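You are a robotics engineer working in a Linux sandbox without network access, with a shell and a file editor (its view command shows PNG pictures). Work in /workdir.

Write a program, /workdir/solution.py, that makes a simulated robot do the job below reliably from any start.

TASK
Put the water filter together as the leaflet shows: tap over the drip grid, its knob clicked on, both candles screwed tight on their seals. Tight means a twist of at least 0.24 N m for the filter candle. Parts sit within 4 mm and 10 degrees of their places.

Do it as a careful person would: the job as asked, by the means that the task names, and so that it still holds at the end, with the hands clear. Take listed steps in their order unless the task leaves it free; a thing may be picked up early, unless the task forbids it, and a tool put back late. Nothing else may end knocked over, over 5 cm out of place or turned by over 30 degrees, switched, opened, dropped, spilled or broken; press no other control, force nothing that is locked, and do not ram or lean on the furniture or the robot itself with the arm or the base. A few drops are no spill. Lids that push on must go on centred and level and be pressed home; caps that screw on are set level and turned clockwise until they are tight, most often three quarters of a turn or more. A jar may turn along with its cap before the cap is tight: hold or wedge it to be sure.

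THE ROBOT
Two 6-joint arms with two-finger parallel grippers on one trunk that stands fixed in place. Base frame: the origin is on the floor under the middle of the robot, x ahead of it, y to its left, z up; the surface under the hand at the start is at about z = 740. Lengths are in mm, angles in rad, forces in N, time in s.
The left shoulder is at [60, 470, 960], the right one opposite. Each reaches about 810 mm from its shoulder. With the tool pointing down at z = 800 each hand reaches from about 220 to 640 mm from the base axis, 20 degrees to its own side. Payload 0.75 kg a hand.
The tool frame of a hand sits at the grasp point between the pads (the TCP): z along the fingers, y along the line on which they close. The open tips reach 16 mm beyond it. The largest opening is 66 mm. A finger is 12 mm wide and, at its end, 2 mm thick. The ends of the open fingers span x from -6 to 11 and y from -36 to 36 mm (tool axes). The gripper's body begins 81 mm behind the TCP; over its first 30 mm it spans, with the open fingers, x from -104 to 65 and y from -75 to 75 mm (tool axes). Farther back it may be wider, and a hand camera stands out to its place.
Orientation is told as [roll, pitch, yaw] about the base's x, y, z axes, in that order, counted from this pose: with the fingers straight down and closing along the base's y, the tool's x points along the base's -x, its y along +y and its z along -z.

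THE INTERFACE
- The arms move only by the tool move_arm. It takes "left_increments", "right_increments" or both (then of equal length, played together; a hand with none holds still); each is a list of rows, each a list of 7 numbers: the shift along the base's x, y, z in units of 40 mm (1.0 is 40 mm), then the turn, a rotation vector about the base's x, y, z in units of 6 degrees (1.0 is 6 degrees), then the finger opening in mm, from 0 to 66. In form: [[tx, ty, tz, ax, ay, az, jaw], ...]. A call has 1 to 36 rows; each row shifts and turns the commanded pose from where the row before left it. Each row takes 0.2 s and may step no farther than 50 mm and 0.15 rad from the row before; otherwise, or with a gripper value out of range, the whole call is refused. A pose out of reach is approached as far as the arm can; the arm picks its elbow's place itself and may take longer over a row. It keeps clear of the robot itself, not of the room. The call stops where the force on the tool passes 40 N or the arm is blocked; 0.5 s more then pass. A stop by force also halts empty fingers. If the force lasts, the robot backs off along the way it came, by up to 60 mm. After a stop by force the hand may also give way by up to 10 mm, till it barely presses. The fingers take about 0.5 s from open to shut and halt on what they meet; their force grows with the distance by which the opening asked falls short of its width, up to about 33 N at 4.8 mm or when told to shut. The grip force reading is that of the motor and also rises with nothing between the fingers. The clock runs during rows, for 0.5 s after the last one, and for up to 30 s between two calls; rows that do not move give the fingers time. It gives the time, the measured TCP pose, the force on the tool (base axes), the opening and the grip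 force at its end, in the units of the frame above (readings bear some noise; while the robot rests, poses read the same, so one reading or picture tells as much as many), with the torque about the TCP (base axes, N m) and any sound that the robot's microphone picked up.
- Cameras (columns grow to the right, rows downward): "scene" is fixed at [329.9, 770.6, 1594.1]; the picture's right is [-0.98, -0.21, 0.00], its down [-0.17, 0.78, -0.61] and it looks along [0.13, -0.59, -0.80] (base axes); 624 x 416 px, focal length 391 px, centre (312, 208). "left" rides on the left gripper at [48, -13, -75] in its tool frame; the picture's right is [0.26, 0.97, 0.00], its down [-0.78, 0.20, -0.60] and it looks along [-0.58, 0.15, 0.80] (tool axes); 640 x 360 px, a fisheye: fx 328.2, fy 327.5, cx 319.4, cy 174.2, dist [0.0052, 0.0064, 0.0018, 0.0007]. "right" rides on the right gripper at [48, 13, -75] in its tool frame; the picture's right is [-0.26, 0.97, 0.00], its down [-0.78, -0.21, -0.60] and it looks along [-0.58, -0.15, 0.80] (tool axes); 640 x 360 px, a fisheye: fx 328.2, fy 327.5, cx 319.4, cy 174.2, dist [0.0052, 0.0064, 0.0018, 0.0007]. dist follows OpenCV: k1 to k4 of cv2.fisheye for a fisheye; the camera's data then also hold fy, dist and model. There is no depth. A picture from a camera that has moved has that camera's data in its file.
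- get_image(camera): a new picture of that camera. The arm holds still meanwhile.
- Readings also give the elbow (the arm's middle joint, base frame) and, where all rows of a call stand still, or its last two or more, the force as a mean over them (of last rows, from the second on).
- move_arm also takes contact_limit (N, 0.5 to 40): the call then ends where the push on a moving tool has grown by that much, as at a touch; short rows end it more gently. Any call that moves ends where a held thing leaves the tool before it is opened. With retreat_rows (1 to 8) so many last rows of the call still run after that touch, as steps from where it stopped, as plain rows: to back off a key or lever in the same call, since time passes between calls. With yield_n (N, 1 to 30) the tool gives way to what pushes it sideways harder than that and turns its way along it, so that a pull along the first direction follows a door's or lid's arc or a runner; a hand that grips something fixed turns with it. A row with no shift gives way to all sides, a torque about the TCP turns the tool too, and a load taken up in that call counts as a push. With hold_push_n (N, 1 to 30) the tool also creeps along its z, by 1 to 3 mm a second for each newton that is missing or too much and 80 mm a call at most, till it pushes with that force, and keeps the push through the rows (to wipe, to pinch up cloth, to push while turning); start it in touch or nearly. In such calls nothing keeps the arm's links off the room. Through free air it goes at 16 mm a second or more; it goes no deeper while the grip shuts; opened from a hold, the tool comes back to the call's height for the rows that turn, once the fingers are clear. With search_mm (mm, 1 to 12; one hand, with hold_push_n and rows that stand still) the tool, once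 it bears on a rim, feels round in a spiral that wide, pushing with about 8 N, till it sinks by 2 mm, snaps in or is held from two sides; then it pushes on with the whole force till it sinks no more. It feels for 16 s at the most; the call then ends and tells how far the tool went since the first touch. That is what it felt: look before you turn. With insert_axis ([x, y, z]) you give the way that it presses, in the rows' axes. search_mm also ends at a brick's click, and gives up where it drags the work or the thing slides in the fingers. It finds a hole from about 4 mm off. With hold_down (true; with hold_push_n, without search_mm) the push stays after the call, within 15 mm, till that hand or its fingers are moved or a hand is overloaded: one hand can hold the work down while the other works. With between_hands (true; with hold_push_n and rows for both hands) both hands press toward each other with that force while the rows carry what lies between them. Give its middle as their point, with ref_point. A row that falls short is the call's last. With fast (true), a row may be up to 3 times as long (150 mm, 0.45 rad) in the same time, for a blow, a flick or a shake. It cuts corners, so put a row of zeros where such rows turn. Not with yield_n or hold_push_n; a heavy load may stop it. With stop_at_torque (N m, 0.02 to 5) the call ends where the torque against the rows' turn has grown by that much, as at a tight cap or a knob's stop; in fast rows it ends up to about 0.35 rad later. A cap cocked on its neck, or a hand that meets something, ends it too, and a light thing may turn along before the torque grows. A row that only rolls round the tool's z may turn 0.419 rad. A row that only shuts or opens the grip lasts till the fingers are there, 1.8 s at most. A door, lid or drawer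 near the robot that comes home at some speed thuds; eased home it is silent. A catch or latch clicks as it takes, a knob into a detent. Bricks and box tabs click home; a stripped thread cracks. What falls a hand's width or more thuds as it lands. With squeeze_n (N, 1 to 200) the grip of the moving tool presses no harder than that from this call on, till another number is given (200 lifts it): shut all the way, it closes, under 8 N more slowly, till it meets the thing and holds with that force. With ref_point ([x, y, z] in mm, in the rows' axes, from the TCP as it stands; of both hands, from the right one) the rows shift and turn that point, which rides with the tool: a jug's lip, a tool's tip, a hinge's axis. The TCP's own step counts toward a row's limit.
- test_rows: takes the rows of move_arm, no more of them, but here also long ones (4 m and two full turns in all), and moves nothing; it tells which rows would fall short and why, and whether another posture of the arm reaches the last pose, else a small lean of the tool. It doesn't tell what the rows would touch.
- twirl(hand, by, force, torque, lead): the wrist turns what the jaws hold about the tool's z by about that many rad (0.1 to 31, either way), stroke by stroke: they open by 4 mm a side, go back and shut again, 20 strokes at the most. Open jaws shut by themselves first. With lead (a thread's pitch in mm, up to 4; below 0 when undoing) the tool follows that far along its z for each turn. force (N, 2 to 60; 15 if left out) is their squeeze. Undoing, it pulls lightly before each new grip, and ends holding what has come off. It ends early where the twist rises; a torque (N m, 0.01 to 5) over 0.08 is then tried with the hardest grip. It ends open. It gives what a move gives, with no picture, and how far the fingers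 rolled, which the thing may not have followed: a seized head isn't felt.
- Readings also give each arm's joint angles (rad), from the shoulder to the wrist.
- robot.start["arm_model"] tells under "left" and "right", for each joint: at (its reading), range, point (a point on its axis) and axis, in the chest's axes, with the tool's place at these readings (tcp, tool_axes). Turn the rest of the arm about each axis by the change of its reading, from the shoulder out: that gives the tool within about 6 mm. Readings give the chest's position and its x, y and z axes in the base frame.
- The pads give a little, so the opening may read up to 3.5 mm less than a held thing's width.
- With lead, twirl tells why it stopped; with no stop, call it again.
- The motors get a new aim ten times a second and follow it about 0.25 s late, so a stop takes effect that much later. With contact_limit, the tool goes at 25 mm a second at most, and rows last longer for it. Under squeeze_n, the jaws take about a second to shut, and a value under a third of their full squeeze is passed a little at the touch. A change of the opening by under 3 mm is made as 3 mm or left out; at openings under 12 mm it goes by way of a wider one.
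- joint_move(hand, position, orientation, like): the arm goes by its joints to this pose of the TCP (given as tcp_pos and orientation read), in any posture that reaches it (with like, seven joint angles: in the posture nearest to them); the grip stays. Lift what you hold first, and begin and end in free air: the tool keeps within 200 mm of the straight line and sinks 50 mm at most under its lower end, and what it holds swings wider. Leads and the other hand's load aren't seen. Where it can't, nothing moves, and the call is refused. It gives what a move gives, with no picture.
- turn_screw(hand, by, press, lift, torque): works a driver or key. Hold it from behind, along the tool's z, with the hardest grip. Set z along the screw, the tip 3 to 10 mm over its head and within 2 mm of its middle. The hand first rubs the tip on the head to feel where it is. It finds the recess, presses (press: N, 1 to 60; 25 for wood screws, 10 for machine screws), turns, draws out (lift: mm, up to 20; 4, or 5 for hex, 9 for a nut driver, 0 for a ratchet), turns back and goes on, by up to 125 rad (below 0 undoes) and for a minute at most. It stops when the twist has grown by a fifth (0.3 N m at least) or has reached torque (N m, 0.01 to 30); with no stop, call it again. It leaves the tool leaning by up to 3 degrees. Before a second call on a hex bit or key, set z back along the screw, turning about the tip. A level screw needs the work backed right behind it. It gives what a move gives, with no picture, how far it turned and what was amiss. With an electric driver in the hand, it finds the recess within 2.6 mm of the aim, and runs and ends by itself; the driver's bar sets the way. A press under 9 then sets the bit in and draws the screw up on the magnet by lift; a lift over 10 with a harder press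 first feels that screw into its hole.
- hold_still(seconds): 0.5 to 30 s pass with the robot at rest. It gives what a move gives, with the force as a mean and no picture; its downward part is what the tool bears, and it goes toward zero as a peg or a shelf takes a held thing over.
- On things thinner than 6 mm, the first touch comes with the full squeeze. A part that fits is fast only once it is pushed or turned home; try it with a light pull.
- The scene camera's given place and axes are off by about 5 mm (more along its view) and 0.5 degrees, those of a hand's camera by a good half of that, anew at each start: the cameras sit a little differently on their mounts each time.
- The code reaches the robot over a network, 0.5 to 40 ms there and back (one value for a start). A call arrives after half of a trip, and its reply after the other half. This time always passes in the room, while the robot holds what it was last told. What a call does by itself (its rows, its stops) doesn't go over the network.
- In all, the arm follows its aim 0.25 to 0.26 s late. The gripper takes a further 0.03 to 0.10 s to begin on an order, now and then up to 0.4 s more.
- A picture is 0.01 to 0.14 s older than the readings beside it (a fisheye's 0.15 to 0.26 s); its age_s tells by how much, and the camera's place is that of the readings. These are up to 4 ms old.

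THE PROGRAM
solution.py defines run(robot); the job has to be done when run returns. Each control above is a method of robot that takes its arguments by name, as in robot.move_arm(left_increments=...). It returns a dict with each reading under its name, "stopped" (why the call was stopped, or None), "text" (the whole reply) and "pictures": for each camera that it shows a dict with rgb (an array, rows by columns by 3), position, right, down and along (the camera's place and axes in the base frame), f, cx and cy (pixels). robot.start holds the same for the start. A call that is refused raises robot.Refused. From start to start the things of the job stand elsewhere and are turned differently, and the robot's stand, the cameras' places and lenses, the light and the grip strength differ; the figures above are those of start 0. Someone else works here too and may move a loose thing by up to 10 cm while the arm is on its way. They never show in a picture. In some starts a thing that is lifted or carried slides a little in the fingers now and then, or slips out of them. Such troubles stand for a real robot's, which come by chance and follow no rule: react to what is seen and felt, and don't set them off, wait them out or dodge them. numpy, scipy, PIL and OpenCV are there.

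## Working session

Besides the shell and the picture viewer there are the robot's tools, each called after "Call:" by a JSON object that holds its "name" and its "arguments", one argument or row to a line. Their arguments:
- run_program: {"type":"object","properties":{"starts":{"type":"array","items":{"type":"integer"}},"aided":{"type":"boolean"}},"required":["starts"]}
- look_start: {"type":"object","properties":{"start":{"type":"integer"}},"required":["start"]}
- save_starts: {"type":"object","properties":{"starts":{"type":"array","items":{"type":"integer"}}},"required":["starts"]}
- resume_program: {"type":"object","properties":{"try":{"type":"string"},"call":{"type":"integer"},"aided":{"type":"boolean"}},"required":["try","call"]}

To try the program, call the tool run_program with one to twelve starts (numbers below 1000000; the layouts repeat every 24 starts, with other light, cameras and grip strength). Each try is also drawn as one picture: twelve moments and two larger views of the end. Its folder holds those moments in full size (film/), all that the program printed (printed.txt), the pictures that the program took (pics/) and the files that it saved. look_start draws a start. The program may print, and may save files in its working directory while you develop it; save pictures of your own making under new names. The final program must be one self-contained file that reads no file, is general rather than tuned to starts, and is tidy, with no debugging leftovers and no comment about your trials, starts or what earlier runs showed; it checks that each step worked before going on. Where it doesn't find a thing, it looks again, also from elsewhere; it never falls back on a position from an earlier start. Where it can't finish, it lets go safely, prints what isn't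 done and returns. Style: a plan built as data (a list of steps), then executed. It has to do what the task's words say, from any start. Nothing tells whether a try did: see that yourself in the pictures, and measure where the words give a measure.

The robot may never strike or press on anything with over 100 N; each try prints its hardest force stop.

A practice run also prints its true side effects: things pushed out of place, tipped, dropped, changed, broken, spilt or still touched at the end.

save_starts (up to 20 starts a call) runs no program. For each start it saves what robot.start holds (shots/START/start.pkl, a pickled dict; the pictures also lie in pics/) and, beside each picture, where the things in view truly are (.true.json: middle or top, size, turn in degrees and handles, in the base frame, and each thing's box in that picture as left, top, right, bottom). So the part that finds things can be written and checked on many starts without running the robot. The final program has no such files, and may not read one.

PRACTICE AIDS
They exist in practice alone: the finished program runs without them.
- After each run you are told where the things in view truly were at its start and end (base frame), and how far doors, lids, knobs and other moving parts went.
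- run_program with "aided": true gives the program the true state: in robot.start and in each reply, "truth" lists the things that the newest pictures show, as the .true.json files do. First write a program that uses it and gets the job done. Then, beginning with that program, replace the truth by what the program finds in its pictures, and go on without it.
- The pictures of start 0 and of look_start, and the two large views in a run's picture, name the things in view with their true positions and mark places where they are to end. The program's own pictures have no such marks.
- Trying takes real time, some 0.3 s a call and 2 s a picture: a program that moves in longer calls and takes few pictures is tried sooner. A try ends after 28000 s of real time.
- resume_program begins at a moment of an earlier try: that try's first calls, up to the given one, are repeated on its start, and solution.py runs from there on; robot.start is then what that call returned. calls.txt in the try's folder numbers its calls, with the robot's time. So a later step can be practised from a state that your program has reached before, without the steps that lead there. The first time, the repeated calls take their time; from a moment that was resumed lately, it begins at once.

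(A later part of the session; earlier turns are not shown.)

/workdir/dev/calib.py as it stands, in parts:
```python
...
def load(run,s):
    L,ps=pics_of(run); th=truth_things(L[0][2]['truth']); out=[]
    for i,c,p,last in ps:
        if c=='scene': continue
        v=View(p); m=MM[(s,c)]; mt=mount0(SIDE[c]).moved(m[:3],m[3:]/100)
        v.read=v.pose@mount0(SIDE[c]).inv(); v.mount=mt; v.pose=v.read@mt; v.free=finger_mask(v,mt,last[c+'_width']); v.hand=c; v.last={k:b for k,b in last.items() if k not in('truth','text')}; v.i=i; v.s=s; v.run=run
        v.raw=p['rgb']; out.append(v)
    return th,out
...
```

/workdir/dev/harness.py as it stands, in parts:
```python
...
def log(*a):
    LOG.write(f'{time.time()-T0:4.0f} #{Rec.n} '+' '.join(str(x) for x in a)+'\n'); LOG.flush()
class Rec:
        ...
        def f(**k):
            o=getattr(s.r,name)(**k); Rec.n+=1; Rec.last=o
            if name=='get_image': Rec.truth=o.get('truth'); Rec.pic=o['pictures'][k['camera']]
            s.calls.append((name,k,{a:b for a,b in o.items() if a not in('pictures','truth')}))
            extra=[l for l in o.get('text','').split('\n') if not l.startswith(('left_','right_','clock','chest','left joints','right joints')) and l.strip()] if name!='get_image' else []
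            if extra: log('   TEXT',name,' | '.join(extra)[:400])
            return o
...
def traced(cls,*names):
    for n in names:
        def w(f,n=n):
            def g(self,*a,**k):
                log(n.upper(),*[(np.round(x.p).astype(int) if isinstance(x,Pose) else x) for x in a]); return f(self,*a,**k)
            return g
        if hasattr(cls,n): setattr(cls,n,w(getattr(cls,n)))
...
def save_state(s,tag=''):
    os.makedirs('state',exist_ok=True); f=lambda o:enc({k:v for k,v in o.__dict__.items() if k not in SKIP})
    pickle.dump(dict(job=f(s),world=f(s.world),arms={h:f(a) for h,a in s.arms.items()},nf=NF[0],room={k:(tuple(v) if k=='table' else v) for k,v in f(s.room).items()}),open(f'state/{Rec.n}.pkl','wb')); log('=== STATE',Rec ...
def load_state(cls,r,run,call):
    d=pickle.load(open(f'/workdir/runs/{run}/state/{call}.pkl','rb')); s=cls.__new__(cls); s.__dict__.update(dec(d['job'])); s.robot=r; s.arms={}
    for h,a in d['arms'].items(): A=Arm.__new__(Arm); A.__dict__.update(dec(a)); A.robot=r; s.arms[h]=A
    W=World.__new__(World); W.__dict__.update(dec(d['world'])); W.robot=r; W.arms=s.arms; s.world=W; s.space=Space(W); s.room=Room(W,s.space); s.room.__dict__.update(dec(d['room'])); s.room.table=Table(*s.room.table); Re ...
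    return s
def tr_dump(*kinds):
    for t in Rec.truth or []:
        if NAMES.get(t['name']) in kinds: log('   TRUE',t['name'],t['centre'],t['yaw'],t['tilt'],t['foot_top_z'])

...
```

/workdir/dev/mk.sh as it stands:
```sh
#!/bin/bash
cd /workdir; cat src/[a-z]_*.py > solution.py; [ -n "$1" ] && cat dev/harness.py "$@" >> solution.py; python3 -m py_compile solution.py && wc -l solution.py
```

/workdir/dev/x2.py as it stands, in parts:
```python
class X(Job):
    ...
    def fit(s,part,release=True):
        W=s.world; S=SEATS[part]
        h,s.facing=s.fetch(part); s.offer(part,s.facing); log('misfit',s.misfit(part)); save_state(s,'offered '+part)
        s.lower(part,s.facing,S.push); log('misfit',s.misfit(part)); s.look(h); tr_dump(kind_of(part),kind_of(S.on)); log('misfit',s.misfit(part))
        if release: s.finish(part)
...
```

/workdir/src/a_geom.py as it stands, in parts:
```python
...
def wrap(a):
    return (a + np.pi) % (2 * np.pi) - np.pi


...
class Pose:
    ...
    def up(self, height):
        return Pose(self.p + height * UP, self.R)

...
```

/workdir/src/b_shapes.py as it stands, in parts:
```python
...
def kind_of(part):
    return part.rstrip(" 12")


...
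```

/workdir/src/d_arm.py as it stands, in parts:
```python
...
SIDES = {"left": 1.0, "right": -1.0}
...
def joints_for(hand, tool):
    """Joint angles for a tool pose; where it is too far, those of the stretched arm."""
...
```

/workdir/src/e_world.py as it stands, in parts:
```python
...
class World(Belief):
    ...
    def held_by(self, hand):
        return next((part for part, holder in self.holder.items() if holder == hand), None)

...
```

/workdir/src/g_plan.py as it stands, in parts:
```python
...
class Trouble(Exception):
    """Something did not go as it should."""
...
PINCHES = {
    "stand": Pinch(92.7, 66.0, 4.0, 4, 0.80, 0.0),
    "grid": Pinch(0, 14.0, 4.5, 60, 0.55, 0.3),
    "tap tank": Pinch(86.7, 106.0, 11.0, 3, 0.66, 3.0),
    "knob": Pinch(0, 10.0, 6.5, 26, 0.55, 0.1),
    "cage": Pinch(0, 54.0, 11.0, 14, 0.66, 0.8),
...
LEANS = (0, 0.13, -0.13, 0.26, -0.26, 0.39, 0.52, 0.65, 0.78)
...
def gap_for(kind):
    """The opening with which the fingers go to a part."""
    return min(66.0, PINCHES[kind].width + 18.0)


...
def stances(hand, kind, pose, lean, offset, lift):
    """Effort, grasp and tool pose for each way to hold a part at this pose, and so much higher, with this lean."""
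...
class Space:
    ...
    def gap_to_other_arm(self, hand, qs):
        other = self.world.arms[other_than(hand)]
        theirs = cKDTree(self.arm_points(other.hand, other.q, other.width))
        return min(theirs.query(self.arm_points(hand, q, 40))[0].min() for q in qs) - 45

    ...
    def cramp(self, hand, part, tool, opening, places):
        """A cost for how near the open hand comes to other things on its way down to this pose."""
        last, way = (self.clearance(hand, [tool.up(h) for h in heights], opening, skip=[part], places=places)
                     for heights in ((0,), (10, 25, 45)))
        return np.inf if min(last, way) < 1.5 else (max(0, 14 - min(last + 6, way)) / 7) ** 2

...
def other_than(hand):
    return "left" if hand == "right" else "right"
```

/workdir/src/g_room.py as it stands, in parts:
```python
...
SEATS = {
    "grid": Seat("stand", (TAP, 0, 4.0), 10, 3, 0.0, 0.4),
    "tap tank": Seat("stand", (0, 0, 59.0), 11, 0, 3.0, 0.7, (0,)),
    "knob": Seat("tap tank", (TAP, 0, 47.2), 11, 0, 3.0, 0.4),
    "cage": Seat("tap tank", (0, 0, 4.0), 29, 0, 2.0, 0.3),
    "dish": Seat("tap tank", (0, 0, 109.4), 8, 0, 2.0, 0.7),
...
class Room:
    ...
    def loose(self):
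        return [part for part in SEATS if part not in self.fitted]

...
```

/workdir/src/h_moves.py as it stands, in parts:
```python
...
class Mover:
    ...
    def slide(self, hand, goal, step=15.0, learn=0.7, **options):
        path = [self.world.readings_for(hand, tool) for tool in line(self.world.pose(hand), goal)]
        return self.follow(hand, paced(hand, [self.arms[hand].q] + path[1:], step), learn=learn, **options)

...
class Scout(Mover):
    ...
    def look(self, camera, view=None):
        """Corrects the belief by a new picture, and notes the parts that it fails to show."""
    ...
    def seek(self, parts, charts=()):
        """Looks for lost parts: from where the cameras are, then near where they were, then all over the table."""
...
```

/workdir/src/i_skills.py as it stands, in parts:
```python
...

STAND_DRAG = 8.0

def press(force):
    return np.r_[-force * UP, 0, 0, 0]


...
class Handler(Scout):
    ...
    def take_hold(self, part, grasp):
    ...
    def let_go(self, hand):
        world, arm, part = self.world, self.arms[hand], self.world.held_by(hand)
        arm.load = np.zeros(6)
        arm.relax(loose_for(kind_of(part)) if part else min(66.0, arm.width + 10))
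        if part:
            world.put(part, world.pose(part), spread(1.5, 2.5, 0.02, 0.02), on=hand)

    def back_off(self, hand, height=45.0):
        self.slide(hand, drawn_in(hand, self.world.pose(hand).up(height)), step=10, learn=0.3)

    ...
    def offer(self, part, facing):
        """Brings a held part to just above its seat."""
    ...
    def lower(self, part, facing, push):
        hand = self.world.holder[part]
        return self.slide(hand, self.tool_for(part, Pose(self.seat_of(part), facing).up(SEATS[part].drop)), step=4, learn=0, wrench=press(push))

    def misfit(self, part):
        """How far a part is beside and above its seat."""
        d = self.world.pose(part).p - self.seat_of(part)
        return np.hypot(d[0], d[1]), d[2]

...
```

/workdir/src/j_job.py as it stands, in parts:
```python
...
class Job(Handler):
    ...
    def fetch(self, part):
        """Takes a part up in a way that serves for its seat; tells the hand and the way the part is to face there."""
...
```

```bash
cd /workdir; ls runs/012_start0 runs/012_start0/film; cat dev/util.py; cat runs/012_start0/printed.txt | tail -20; python3 - <<'E'
import json
for t in json.load(open('shots/0/pics/000_scene.true.json')) if False else []: print(t)
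E
ls shots/0 shots/0/pics
```

```text
runs/012_start0:
calls.txt
dev.txt
film
film.png
pics
printed.txt
snap
solution.py
state

runs/012_start0/film:
00_0s.png
01_26s.png
02_70s.png
03_102s.png
04_123s.png
05_162s.png
06_215s.png
07_279s.png
08_347s.png
09_443s.png
10_535s.png
11_640s.png
np.set_printoptions(suppress=True,linewidth=220,precision=2)
NAMES={'filter stand':'stand','drip grid':'grid','tap tank':'tap tank','stone cage':'cage','middle dish':'dish','carbon cartridge':'cartridge','candle tank':'candle tank','filter lid':'lid','rubber seal':'seal','tap knob':'knob','filter candle':'candle'}
def truth_things(tr):
    out=[]
    for t in tr:
        if t['name'] not in NAMES: continue
        k=NAMES[t['name']]; y=np.radians(t['yaw']); p=np.array(t['centre'],float); p[2]-=t['size'][2]/2
        if not t['tilt']: p[2]=t['foot_top_z'][0]
        if k in('stand','tap tank'):
            y-=np.pi/2; p-=level(y)*(34 if k=='stand' else 26)
        P=Pose(p,about_z(y)); P.true_tilt=t['tilt']; out.append((k,P))
    return out
def shot_truth(s):
    tr={}
    for f in glob.glob(f'/workdir/shots/{s}/pics/*.true.json'):
        for t in json.load(open(f))['things']: tr[tuple(t['centre'])]=t
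    return truth_things(tr.values())
def overlay(v,bodies,s=1.5,gain=1.2):
    im=np.clip(cv2.resize(v.rgb[:,:,::-1],None,fx=s,fy=s,interpolation=cv2.INTER_CUBIC)*gain,0,255).astype(np.uint8)
    for c in cv2.findContours(v.free.copy(),cv2.RETR_LIST,cv2.CHAIN_APPROX_NONE)[0]: cv2.polylines(im,[(c*s).astype(np.int32)],True,(255,0,255),1)
    for k in range(len(bodies)):
        e=edges_of(v,bodies,k)
        if not len(e.uv): continue
        r,w=likeliest(*peaks(v,e,3),0*e.uv[:,0],0.8)
        for (a,b),ww in zip(e.uv,w): cv2.circle(im,(int(round((a+.5)*s-.5)),int(round((b+.5)*s-.5))),1,(0,255,0) if ww>0.5 else (0,0,255),-1)
    return im
shots/0:
pics
start.pkl

shots/0/pics:
000_left.json
000_left.png
000_left.true.json
000_right.json
000_right.png
000_right.true.json
000_scene.json
000_scene.png
000_scene.true.json
```

View /workdir/runs/012_start0/film.png

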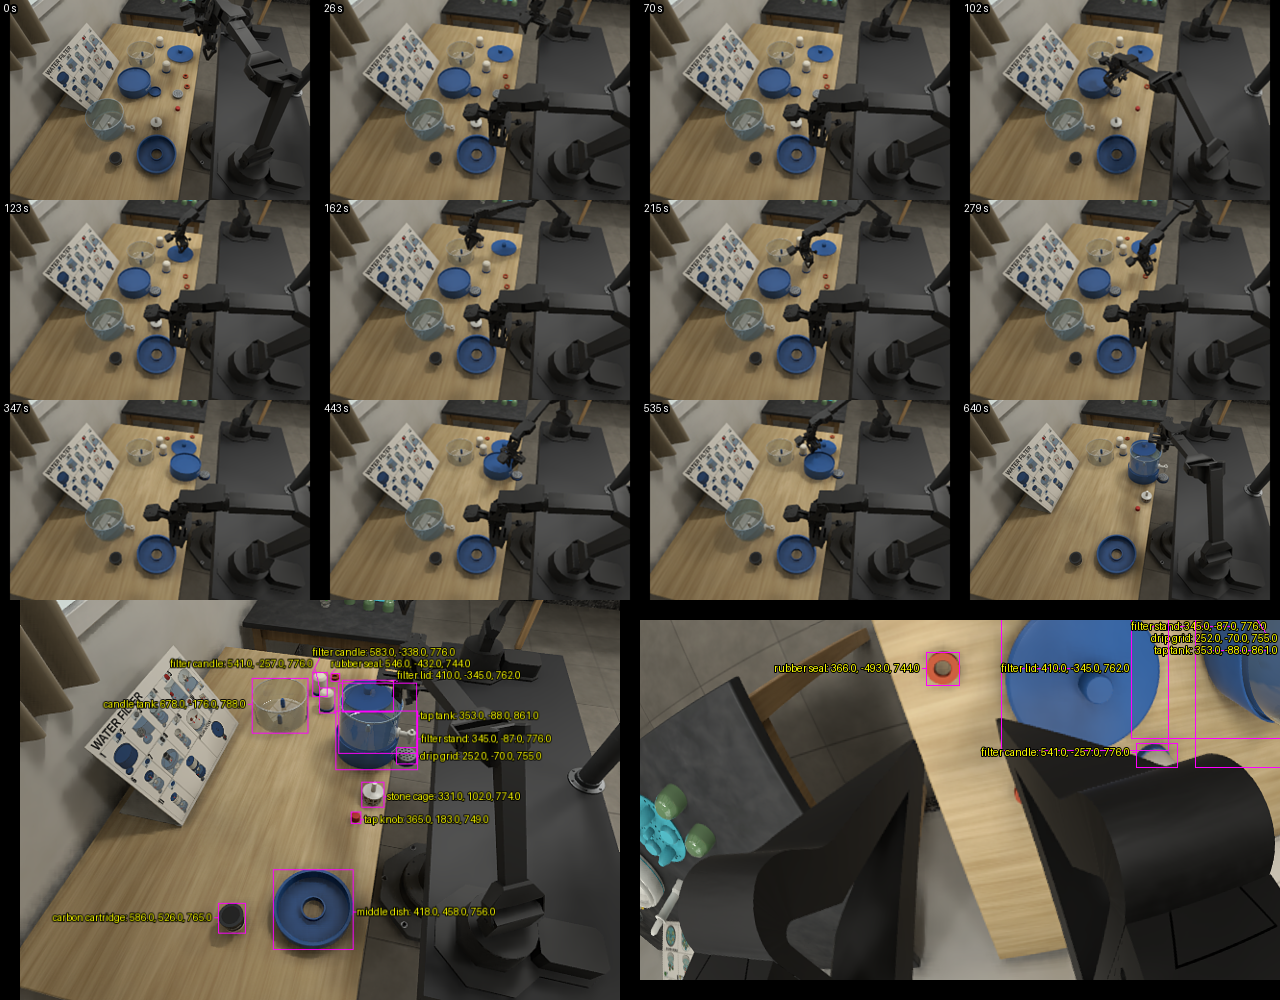

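```bash
cd /workdir; sed -i 's/^STAND_DRAG = 8.0/STAND_DRAG = 1.5/' src/i_skills.py; sed -i 's/(TAP, 0, 4.0), 10, 3/(TAP, 0, 5.8), 9, 3/; s/(0, 0, 59.0), 11, 0/(0, 0, 61.8), 10, 0/' src/g_room.py
cat > dev/r.py <<'E'
def run(robot):
    r=Rec(robot); s=load_state(X,r,'012_start0',301); W=s.world
    try:
        s.fit('knob',release=False); h=W.holder['knob']; save_state(s,'knob lowered')
        for F in (6,9,12,16):
            o=s.lower('knob',s.facing,F); log('F',F,s.misfit('knob'),[k for k in o if not k.startswith(('left','right'))]); s.look(h); tr_dump('knob','tap tank')
    except Exception: log(traceback.format_exc())
E
dev/mk.sh dev/x2.py dev/r.py
```

```text
1814 solution.py
```

Call:
{"name": "resume_program", "arguments": {
  "try": "012_start0",
  "call": 301,
  "aided": true
}}

```text
start 0: the program ran to its end; ended at 689 s after 28 calls; force stops 0; side effects: wf knob is still touched; wf lower is still touched; picture: runs/013_start0/film.png
truly, at the start (base frame, mm): filter stand middle [607.0, 81.0, 776.0], turned -98.0 degrees; drip grid middle [382.0, 85.0, 749.0], turned 97.0 degrees; tap tank middle [663.0, 362.0, 799.0], turned -92.0 degrees; stone cage middle [456.0, 304.0, 774.0], turned 100.0 degrees; middle dish middle [418.0, 458.0, 756.0], turned 85.0 degrees; carbon cartridge middle [586.0, 526.0, 765.0], turned 101.0 degrees; candle tank middle [664.0, -152.0, 788.0], turned -81.0 degrees; filter lid middle [425.0, -275.0, 762.0], turned 86.0 degrees; rubber seal middle [338.0, 12.0, 744.0], turned 75.0 degrees; rubber seal middle [358.0, -71.0, 744.0], turned 77.0 degrees; tap knob middle [365.0, 183.0, 749.0], turned 120.0 degrees; filter candle middle [487.0, -99.0, 776.0], turned 85.0 degrees; filter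 candle middle [583.0, -338.0, 776.0], turned 81.0 degrees
truly, at the end (base frame, mm): filter stand middle [345.0, -87.0, 776.0], turned -100.0 degrees; drip grid middle [252.0, -70.0, 755.0], turned 105.0 degrees; tap tank middle [352.0, -89.0, 863.0], turned -99.0 degrees; stone cage middle [331.0, 102.0, 774.0], turned 100.0 degrees; middle dish middle [418.0, 458.0, 756.0], turned 85.0 degrees; carbon cartridge middle [586.0, 526.0, 765.0], turned 101.0 degrees; candle tank middle [678.0, -176.0, 788.0], turned -81.0 degrees; filter lid middle [410.0, -345.0, 762.0], turned 86.0 degrees; rubber seal middle [546.0, -432.0, 744.0], turned 45.0 degrees; rubber seal middle [366.0, -493.0, 744.0], turned 62.0 degrees; tap knob middle [251.0, -73.0, 857.0], turned 148.0 degrees; filter candle middle [541.0, -257.0, 776.0], turned 85.0 degrees; filter candle middle [583.0, -338.0, 776.0], turned 81.0 degrees
```

```bash
cd /workdir; cut -c1-260 runs/013_start0/dev.txt; ls runs/013_start0/pics; cat runs/013_start0/calls.txt | tail -5
```

```text
 670 #301 FIT knob
 670 #301 PICK knob Grasp(hand='left', bearing=2.8797932657906435, side=1, lean=0.26)
 676 #302   mv l 23 [366 181 798] err [-2.4  2.2 -2.3] [-2  3  5  3  5  2] F [-3  2 -3] w 43.8  
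 678 #303   look75 left [-0.3 -0.3  0.1] [ 0.  1. -1.] stand:183/0.54 m0.2 e-5.5,-3.7,0.1; knob:81/0.71 m0.9 e-3.5,-3.4,-0.4; grid:32/0.69 m0.6 e-6.1,-4.9,-0.8; tap tank:9/0.28 m0.1 e-5.4,-5.4,-0.5
 680 #304   mv l 4 [367 182 777] err [-1.8  0.8 -2.1] [ 0  6 -2 -1  9  2] F [-2  2 -1] w 43.8  
 682 #305   mv l 1 [366 182 778] err [ 0.7 -1.   0.6] [ 0 -1  0  5 -4 -5] F [ 2 -3 -1] w 43.8  
 683 #306   mv l 1 [366 183 777] err [-0.7 -0.   0.3] [ 0  0 -1  1  5  1] F [ 1  0 -2] w 43.8  
 685 #307   mv l 4 [366 183 759] err [ 0.8 -0.3  0.5] [ 1  0 -3 -5  1  5] F [-1  0 -2] w 43.8  
 690 #309   mv l 4 [367 182 782] err [-0.1 -0.4 -0. ] [-1  0  1  7 -2 -9] F [ 4 -2 -2] w 24.6  
 692 #310   look76 left [-0.4 -0.1 -0.4] [ 1.  1. -0.] stand:78/0.56 m0.1 e-5.5,-3.8,0.1; knob*:57/0.55 m1.8 e-3.4,-3.0,-0.4 t0.6/1
 692 #310 OFFER knob [[ 0.87 -0.5   0.  ]
 [ 0.5   0.87  0.  ]
 [ 0.    0.    1.  ]]
 706 #312   mv l 35 [251 -76 900] err [-0.3 -1.6  2.9] [ 1 -3 -4  2 -2  2] F [  4 -13   2] w 24.6  
 709 #313   look77 left [ 0.5  0.1 -0.5] [-0. -0.  0.] tap tank:220/0.55 m0.5 e-5.6,-5.3,-0.1; stand:207/0.42 m0.1 e-5.6,-3.7,0.2; candle tank:71/0.37 m0.0 e-5.9,-5.7,-0.0; knob*:57/0.59 m0.3 e-5.9,-2.1,0.6; grid:14/0.86 m0.2 e-6.0,-4.8,-0.7
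 712 #314   mv l 4 [250 -76 886] err [0.5 1.2 0.9] [-1 -3  3 -2  2  5] F [-4 11 -4] w 24.6  
 716 #315   look78 left [-0.2 -0.4 -0. ] [-2. -0. -1.] stand:215/0.36 m0.1 e-5.7,-3.7,0.3; tap tank:192/0.47 m0.2 e-5.7,-5.2,-0.0; candle tank:64/0.29 m0.0 e-5.9,-5.7,-0.0; knob*:57/0.72 m0.1 e-6.5,-2.4,1.4; grid:26/0.82 m0.2 e-5.9,-4.7,-0.7
 719 #316   mv l 1 [251 -76 884] err [-1.4 -0.5  1.8] [ 2 -4  1  3  0  4] F [-2  1  0] w 24.6  
 721 #317   mv l 1 [251 -76 884] err [ 0.4 -1.7 -0.2] [ 0  5 -8  1  1 -3] F [ 2 -6  0] w 24.6  
 724 #318   mv l 1 [251 -75 884] err [-0.7 -0.  -3.1] [ 0  6 -1  3  0 -3] F [ 1 -2 -2] w 24.6  
 728 #319   mv l 1 [251 -75 884] err [-0.2 -0.7  0.7] [ 0 -2  2  3 -5  1] F [  5 -15   0] w 24.6  
 728 #319 misfit (np.float64(0.742663638380509), np.float64(15.69345028414682))
 728 #319 === STATE 319 offered knob
 728 #319 LOWER knob [[ 0.87 -0.5   0.  ]
 [ 0.5   0.87  0.  ]
 [ 0.    0.    1.  ]] 3.0
 734 #320   mv l 5 [251 -75 869] err [-1.3 -0.2  1.9] [ 3 -5  3 -3  0  3] F [-5 10  9] w 24.6 push 
 734 #320 misfit (np.float64(1.2332282397419496), np.float64(1.8867261500058703))
 738 #321   look79 left [ 0.3  0.2 -0.4] [ 0. -0.  0.] stand:239/0.37 m0.1 e-5.7,-3.7,0.3; tap tank:108/0.29 m0.1 e-4.6,-5.2,-1.1 t0.2/1; candle tank:71/0.24 m0.0 e-5.9,-5.7,-0.0; knob*:57/0.71 m0.1 e-5.7,-2.1,0.5 t0.2/1; grid:36/0.82 m0.3 e-5.7,-4.5,-0.6
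 738 #321    TRUE tap tank [352.0, -88.0, 862.0] -99.0 1 [801.0, 924.0]
 738 #321    TRUE tap knob [252.0, -73.0, 859.0] 150.0 1 [850.0, 868.0]
 738 #321 misfit (np.float64(0.40664007783394246), np.float64(1.4713817374041582))
 738 #321 === STATE 321 knob lowered
 738 #321 LOWER knob [[ 0.87 -0.5   0.  ]
 [ 0.5   0.87  0.  ]
 [ 0.    0.    1.  ]] 6
 742 #322   mv l 1 [251 -76 869] err [-1.1  0.1  1.1] [ 1 -1 -2  3  6 -3] F [-6 16 10] w 24.6 push 
 742 #322 F 6 (np.float64(1.065878866245588), np.float64(1.1380078974567596)) ['stopped', 'text', 'clock', 'chest position', 'chest axes', 'truth', 'pictures']
 746 #323   look80 left [-0.  -0.1  0.2] [-1. -0. -0.] stand:242/0.41 m0.1 e-5.8,-3.7,0.4; tap tank:110/0.23 m0.0 e-5.6,-5.2,-1.1 t0.2/1; candle tank:74/0.26 m0.0 e-5.9,-5.7,-0.0; knob*:57/0.70 m0.0 e-5.6,-2.2,0.4 t0.2/1; grid:36/0.80 m0.1 e-5.7,-4.4,-0.5
 746 #323    TRUE tap tank [353.0, -88.0, 862.0] -99.0 1 [801.0, 923.0]
 746 #323    TRUE tap knob [252.0, -73.0, 859.0] 149.0 1 [850.0, 868.0]
 746 #323 LOWER knob [[ 0.87 -0.5   0.  ]
 [ 0.5   0.87  0.  ]
 [ 0.    0.    1.  ]] 9
 751 #324   mv l 1 [251 -76 869] err [-2.2 -0.5  0.5] [ 6 -2  3 -8 -2  5] F [-2  2 18] w 24.6 push 
 751 #324 F 9 (np.float64(1.929478474642096), np.float64(1.013247640775262)) ['stopped', 'text', 'clock', 'chest position', 'chest axes', 'truth', 'pictures']
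 754 #325   look81 left [ 0.2  0.1 -0.1] [-0. -0.  0.] stand:240/0.42 m0.1 e-5.9,-4.7,1.4; tap tank:117/0.29 m0.0 e-4.7,-5.6,-1.2 t0.2/2; candle tank:77/0.23 m0.0 e-5.9,-5.7,-0.0; knob*:57/0.69 m0.0 e-5.4,-1.9,0.6 t0.3/1; grid:36/0.79 m0.1 e-5.6,-4.3,0.5
 754 #325    TRUE tap tank [352.0, -88.0, 862.0] -98.0 2 [800.0, 925.0]
 754 #325    TRUE tap knob [251.0, -74.0, 858.0] 149.0 1 [849.0, 867.0]
 754 #325 LOWER knob [[ 0.87 -0.5   0.  ]
 [ 0.5   0.87  0.  ]
 [ 0.    0.    1.  ]] 12
 760 #326   mv l 1 [250 -76 869] err [-1.6 -0.1  1.1] [ 1 -2  0  6  4 -7] F [-4  6 20] w 24.5 push 
 760 #326 F 12 (np.float64(1.9639664427781351), np.float64(0.8078571902916565)) ['stopped', 'text', 'clock', 'chest position', 'chest axes', 'truth', 'pictures']
 764 #327   look82 left [ 0.   0.  -0.1] [-0. -0. -0.] stand:237/0.43 m0.1 e-5.9,-3.7,1.4; tap tank:110/0.29 m0.0 e-4.6,-4.2,-1.2 t0.2/1; candle tank:77/0.25 m0.0 e-5.9,-5.8,-0.0; knob*:56/0.72 m0.0 e-5.6,-2.4,0.7 t0.3/1; grid:37/0.82 m0.1 e-5.6,-4.3,0.5
 764 #327    TRUE tap tank [352.0, -89.0, 862.0] -99.0 1 [800.0, 924.0]
 764 #327    TRUE tap knob [251.0, -73.0, 858.0] 149.0 1 [849.0, 867.0]
 764 #327 LOWER knob [[ 0.87 -0.5   0.  ]
 [ 0.5   0.87  0.  ]
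 [ 0.    0.    1.  ]] 16
 769 #328    TEXT move_arm heard: snap
 769 #328   mv l 1 [251 -76 869] err [-2.2  0.1 -0.4] [ 5  0  0 -5  4 -3] F [-5  4 24] w 24.5 push 
 769 #328 F 16 (np.float64(1.7481368788582412), np.float64(-0.4981602544924044)) ['stopped', 'text', 'clock', 'chest position', 'chest axes', 'heard', 'truth', 'pictures']
 773 #329   look83 left [-0.   0.1 -0. ] [-0. -0. -0.] stand:242/0.41 m0.1 e-5.9,-3.7,1.4; tap tank:100/0.25 m0.0 e-4.6,-4.2,-2.2 t0.2/2; candle tank:79/0.21 m0.0 e-5.9,-5.8,-0.0; knob*:56/0.65 m0.1 e-5.4,-1.9,0.5 t0.3/1; grid:37/0.81 m0.1 e-5.6,-4.2,0.5
 773 #329    TRUE tap tank [352.0, -89.0, 863.0] -99.0 2 [800.0, 925.0]
 773 #329    TRUE tap knob [251.0, -73.0, 857.0] 148.0 1 [848.0, 866.0]
343_left.json
343_left.png
345_left.json
345_left.png
352_left.json
352_left.png
355_left.json
355_left.png
357_left.json
357_left.png
364_left.json
364_left.png
366_left.json
366_left.png
368_left.json
368_left.png
370_left.json
370_left.png
372_left.json
372_left.png
325 683.4 s get_image
326 686.0 s move_arm
327 686.0 s get_image
328 688.6 s move_arm
329 688.7 s get_image
```

```bash
cd /workdir; cat > dev/x2.py <<'E'
class X(Job):
    def attempt(s,f,*a):
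        for k in range(3):
            try:
                s.look('scene'); s.seek([p for p in s.doubted if p in s.room.loose()]); return f(*a)
            except Trouble as e:
                log('TROUBLE',e)
                for h in SIDES:
                    if s.world.held_by(h): raise
                    if s.world.pose(h).p[2]<930: s.let_go(h); s.back_off(h,70)
    def fit(s,part,release=True):
        W=s.world; S=SEATS[part]
        h,s.facing=s.fetch(part); s.offer(part,s.facing); log('misfit',s.misfit(part)); save_state(s,'offered '+part)
        s.lower(part,s.facing,S.push); log('misfit',s.misfit(part)); s.look(h); tr_dump(kind_of(part),kind_of(S.on)); log('misfit',s.misfit(part))
        if release: s.finish(part)
    def finish(s,part):
        W=s.world; h=W.holder[part]; s.room.fitted.append(part); D=SEATS[part].drop
        s.let_go(h); W.value[part]=W.value[part].up(-D); s.back_off(h,45+(50 if part=='cage' or SEATS[part].on=='candle tank' else 0)); s.look(h); tr_dump(kind_of(part),kind_of(SEATS[part].on)); log('misfit',s.misfit(part)); save_state(s,'fitted '+part)
    def steady(s,part,hand,side,force):
        pose=s.world.pose(part); options=[]
        for lean in LEANS:
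            for cost,grasp,tool in stances(hand,part,pose,lean,0,35) if lean<=PINCHES[part].lean else ():
                options.append((cost+4*lean**2+2*wrap(grasp.bearing-side)**2,grasp,tool))
        for cost,grasp,tool in sorted(options,key=lambda o:o[0])[:60]:
            gap=s.space.gap_to_other_arm(hand,[joints_for(hand,tool.up(h)) for h in (0,40)])
            if gap>0 and s.space.cramp(hand,part,tool,gap_for(part),None)<3: break
        else: raise Trouble('no hold')
        log('STEADY',cost,grasp,gap)
        s.take_hold(part,grasp)
        s.slide(hand,s.world.pose(hand),learn=0,wrench=press(force))
    def knob(s):
        W=s.world; part='knob'
        h,s.facing=s.fetch(part); o=other_than(h)
        s.offer(part,s.facing); log('misfit',s.misfit(part))
        s.steady('tap tank',o,W.pose('tap tank').yaw+np.pi,8); s.look(h); tr_dump('knob','tap tank')
        for F in (4,14,20,26):
            r=s.lower(part,s.facing,F); log('F',F,s.misfit(part),r.get('heard')); s.look(h); tr_dump('knob','tap tank')
            if r.get('heard'): break
        s.let_go(h); s.room.fitted.append(part); s.back_off(h); s.let_go(o); s.back_off(o); s.look(h); tr_dump('knob','tap tank'); log('misfit',s.misfit(part)); save_state(s,'fitted knob')
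traced(X,'pick','fit','offer','lower','let_go','drag','set_down')
E
cat > dev/r.py <<'E'
def run(robot):
    r=Rec(robot); s=load_state(X,r,'012_start0',301); W=s.world
    try:
        s.knob()
        for p in ('cage','dish','cartridge','candle tank'): s.attempt(s.fit,p)
    except Exception: log(traceback.format_exc())
E
dev/mk.sh dev/x2.py dev/r.py
```

```text
1834 solution.py
```

Call:
{"name": "resume_program", "arguments": {
  "try": "012_start0",
  "call": 301,
  "aided": true
}}

```text
start 0: the program ran to its end; ended at 887 s after 121 calls; force stops 0; side effects: none; picture: runs/014_start0/film.png
truly, at the start (base frame, mm): filter stand middle [607.0, 81.0, 776.0], turned -98.0 degrees; drip grid middle [382.0, 85.0, 749.0], turned 97.0 degrees; tap tank middle [663.0, 362.0, 799.0], turned -92.0 degrees; stone cage middle [456.0, 304.0, 774.0], turned 100.0 degrees; middle dish middle [418.0, 458.0, 756.0], turned 85.0 degrees; carbon cartridge middle [586.0, 526.0, 765.0], turned 101.0 degrees; candle tank middle [664.0, -152.0, 788.0], turned -81.0 degrees; filter lid middle [425.0, -275.0, 762.0], turned 86.0 degrees; rubber seal middle [338.0, 12.0, 744.0], turned 75.0 degrees; rubber seal middle [358.0, -71.0, 744.0], turned 77.0 degrees; tap knob middle [365.0, 183.0, 749.0], turned 120.0 degrees; filter candle middle [487.0, -99.0, 776.0], turned 85.0 degrees; filter candle middle [583.0, -338.0, 776.0], turned 81.0 degrees
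truly, at the end (base frame, mm): filter stand middle [345.0, -87.0, 776.0], turned -100.0 degrees; drip grid middle [252.0, -70.0, 755.0], turned 105.0 degrees; tap tank middle [353.0, -90.0, 861.0], turned -98.0 degrees; stone cage middle [379.0, -93.0, 848.0], turned 100.0 degrees; middle dish middle [379.0, -95.0, 930.0], turned -80.0 degrees; carbon cartridge middle [380.0, -95.0, 911.0], turned 101.0 degrees; candle tank middle [380.0, -95.0, 985.0], turned -99.0 degrees; filter lid middle [410.0, -345.0, 762.0], turned 86.0 degrees; rubber seal middle [546.0, -432.0, 744.0], turned 45.0 degrees; rubber seal middle [366.0, -493.0, 744.0], turned 62.0 degrees; tap knob middle [252.0, -75.0, 860.0], turned 141.0 degrees; filter candle middle [541.0, -257.0, 776.0], turned 85.0 degrees; filter candle middle [583.0, -338.0, 776.0], turned 81.0 degrees
```

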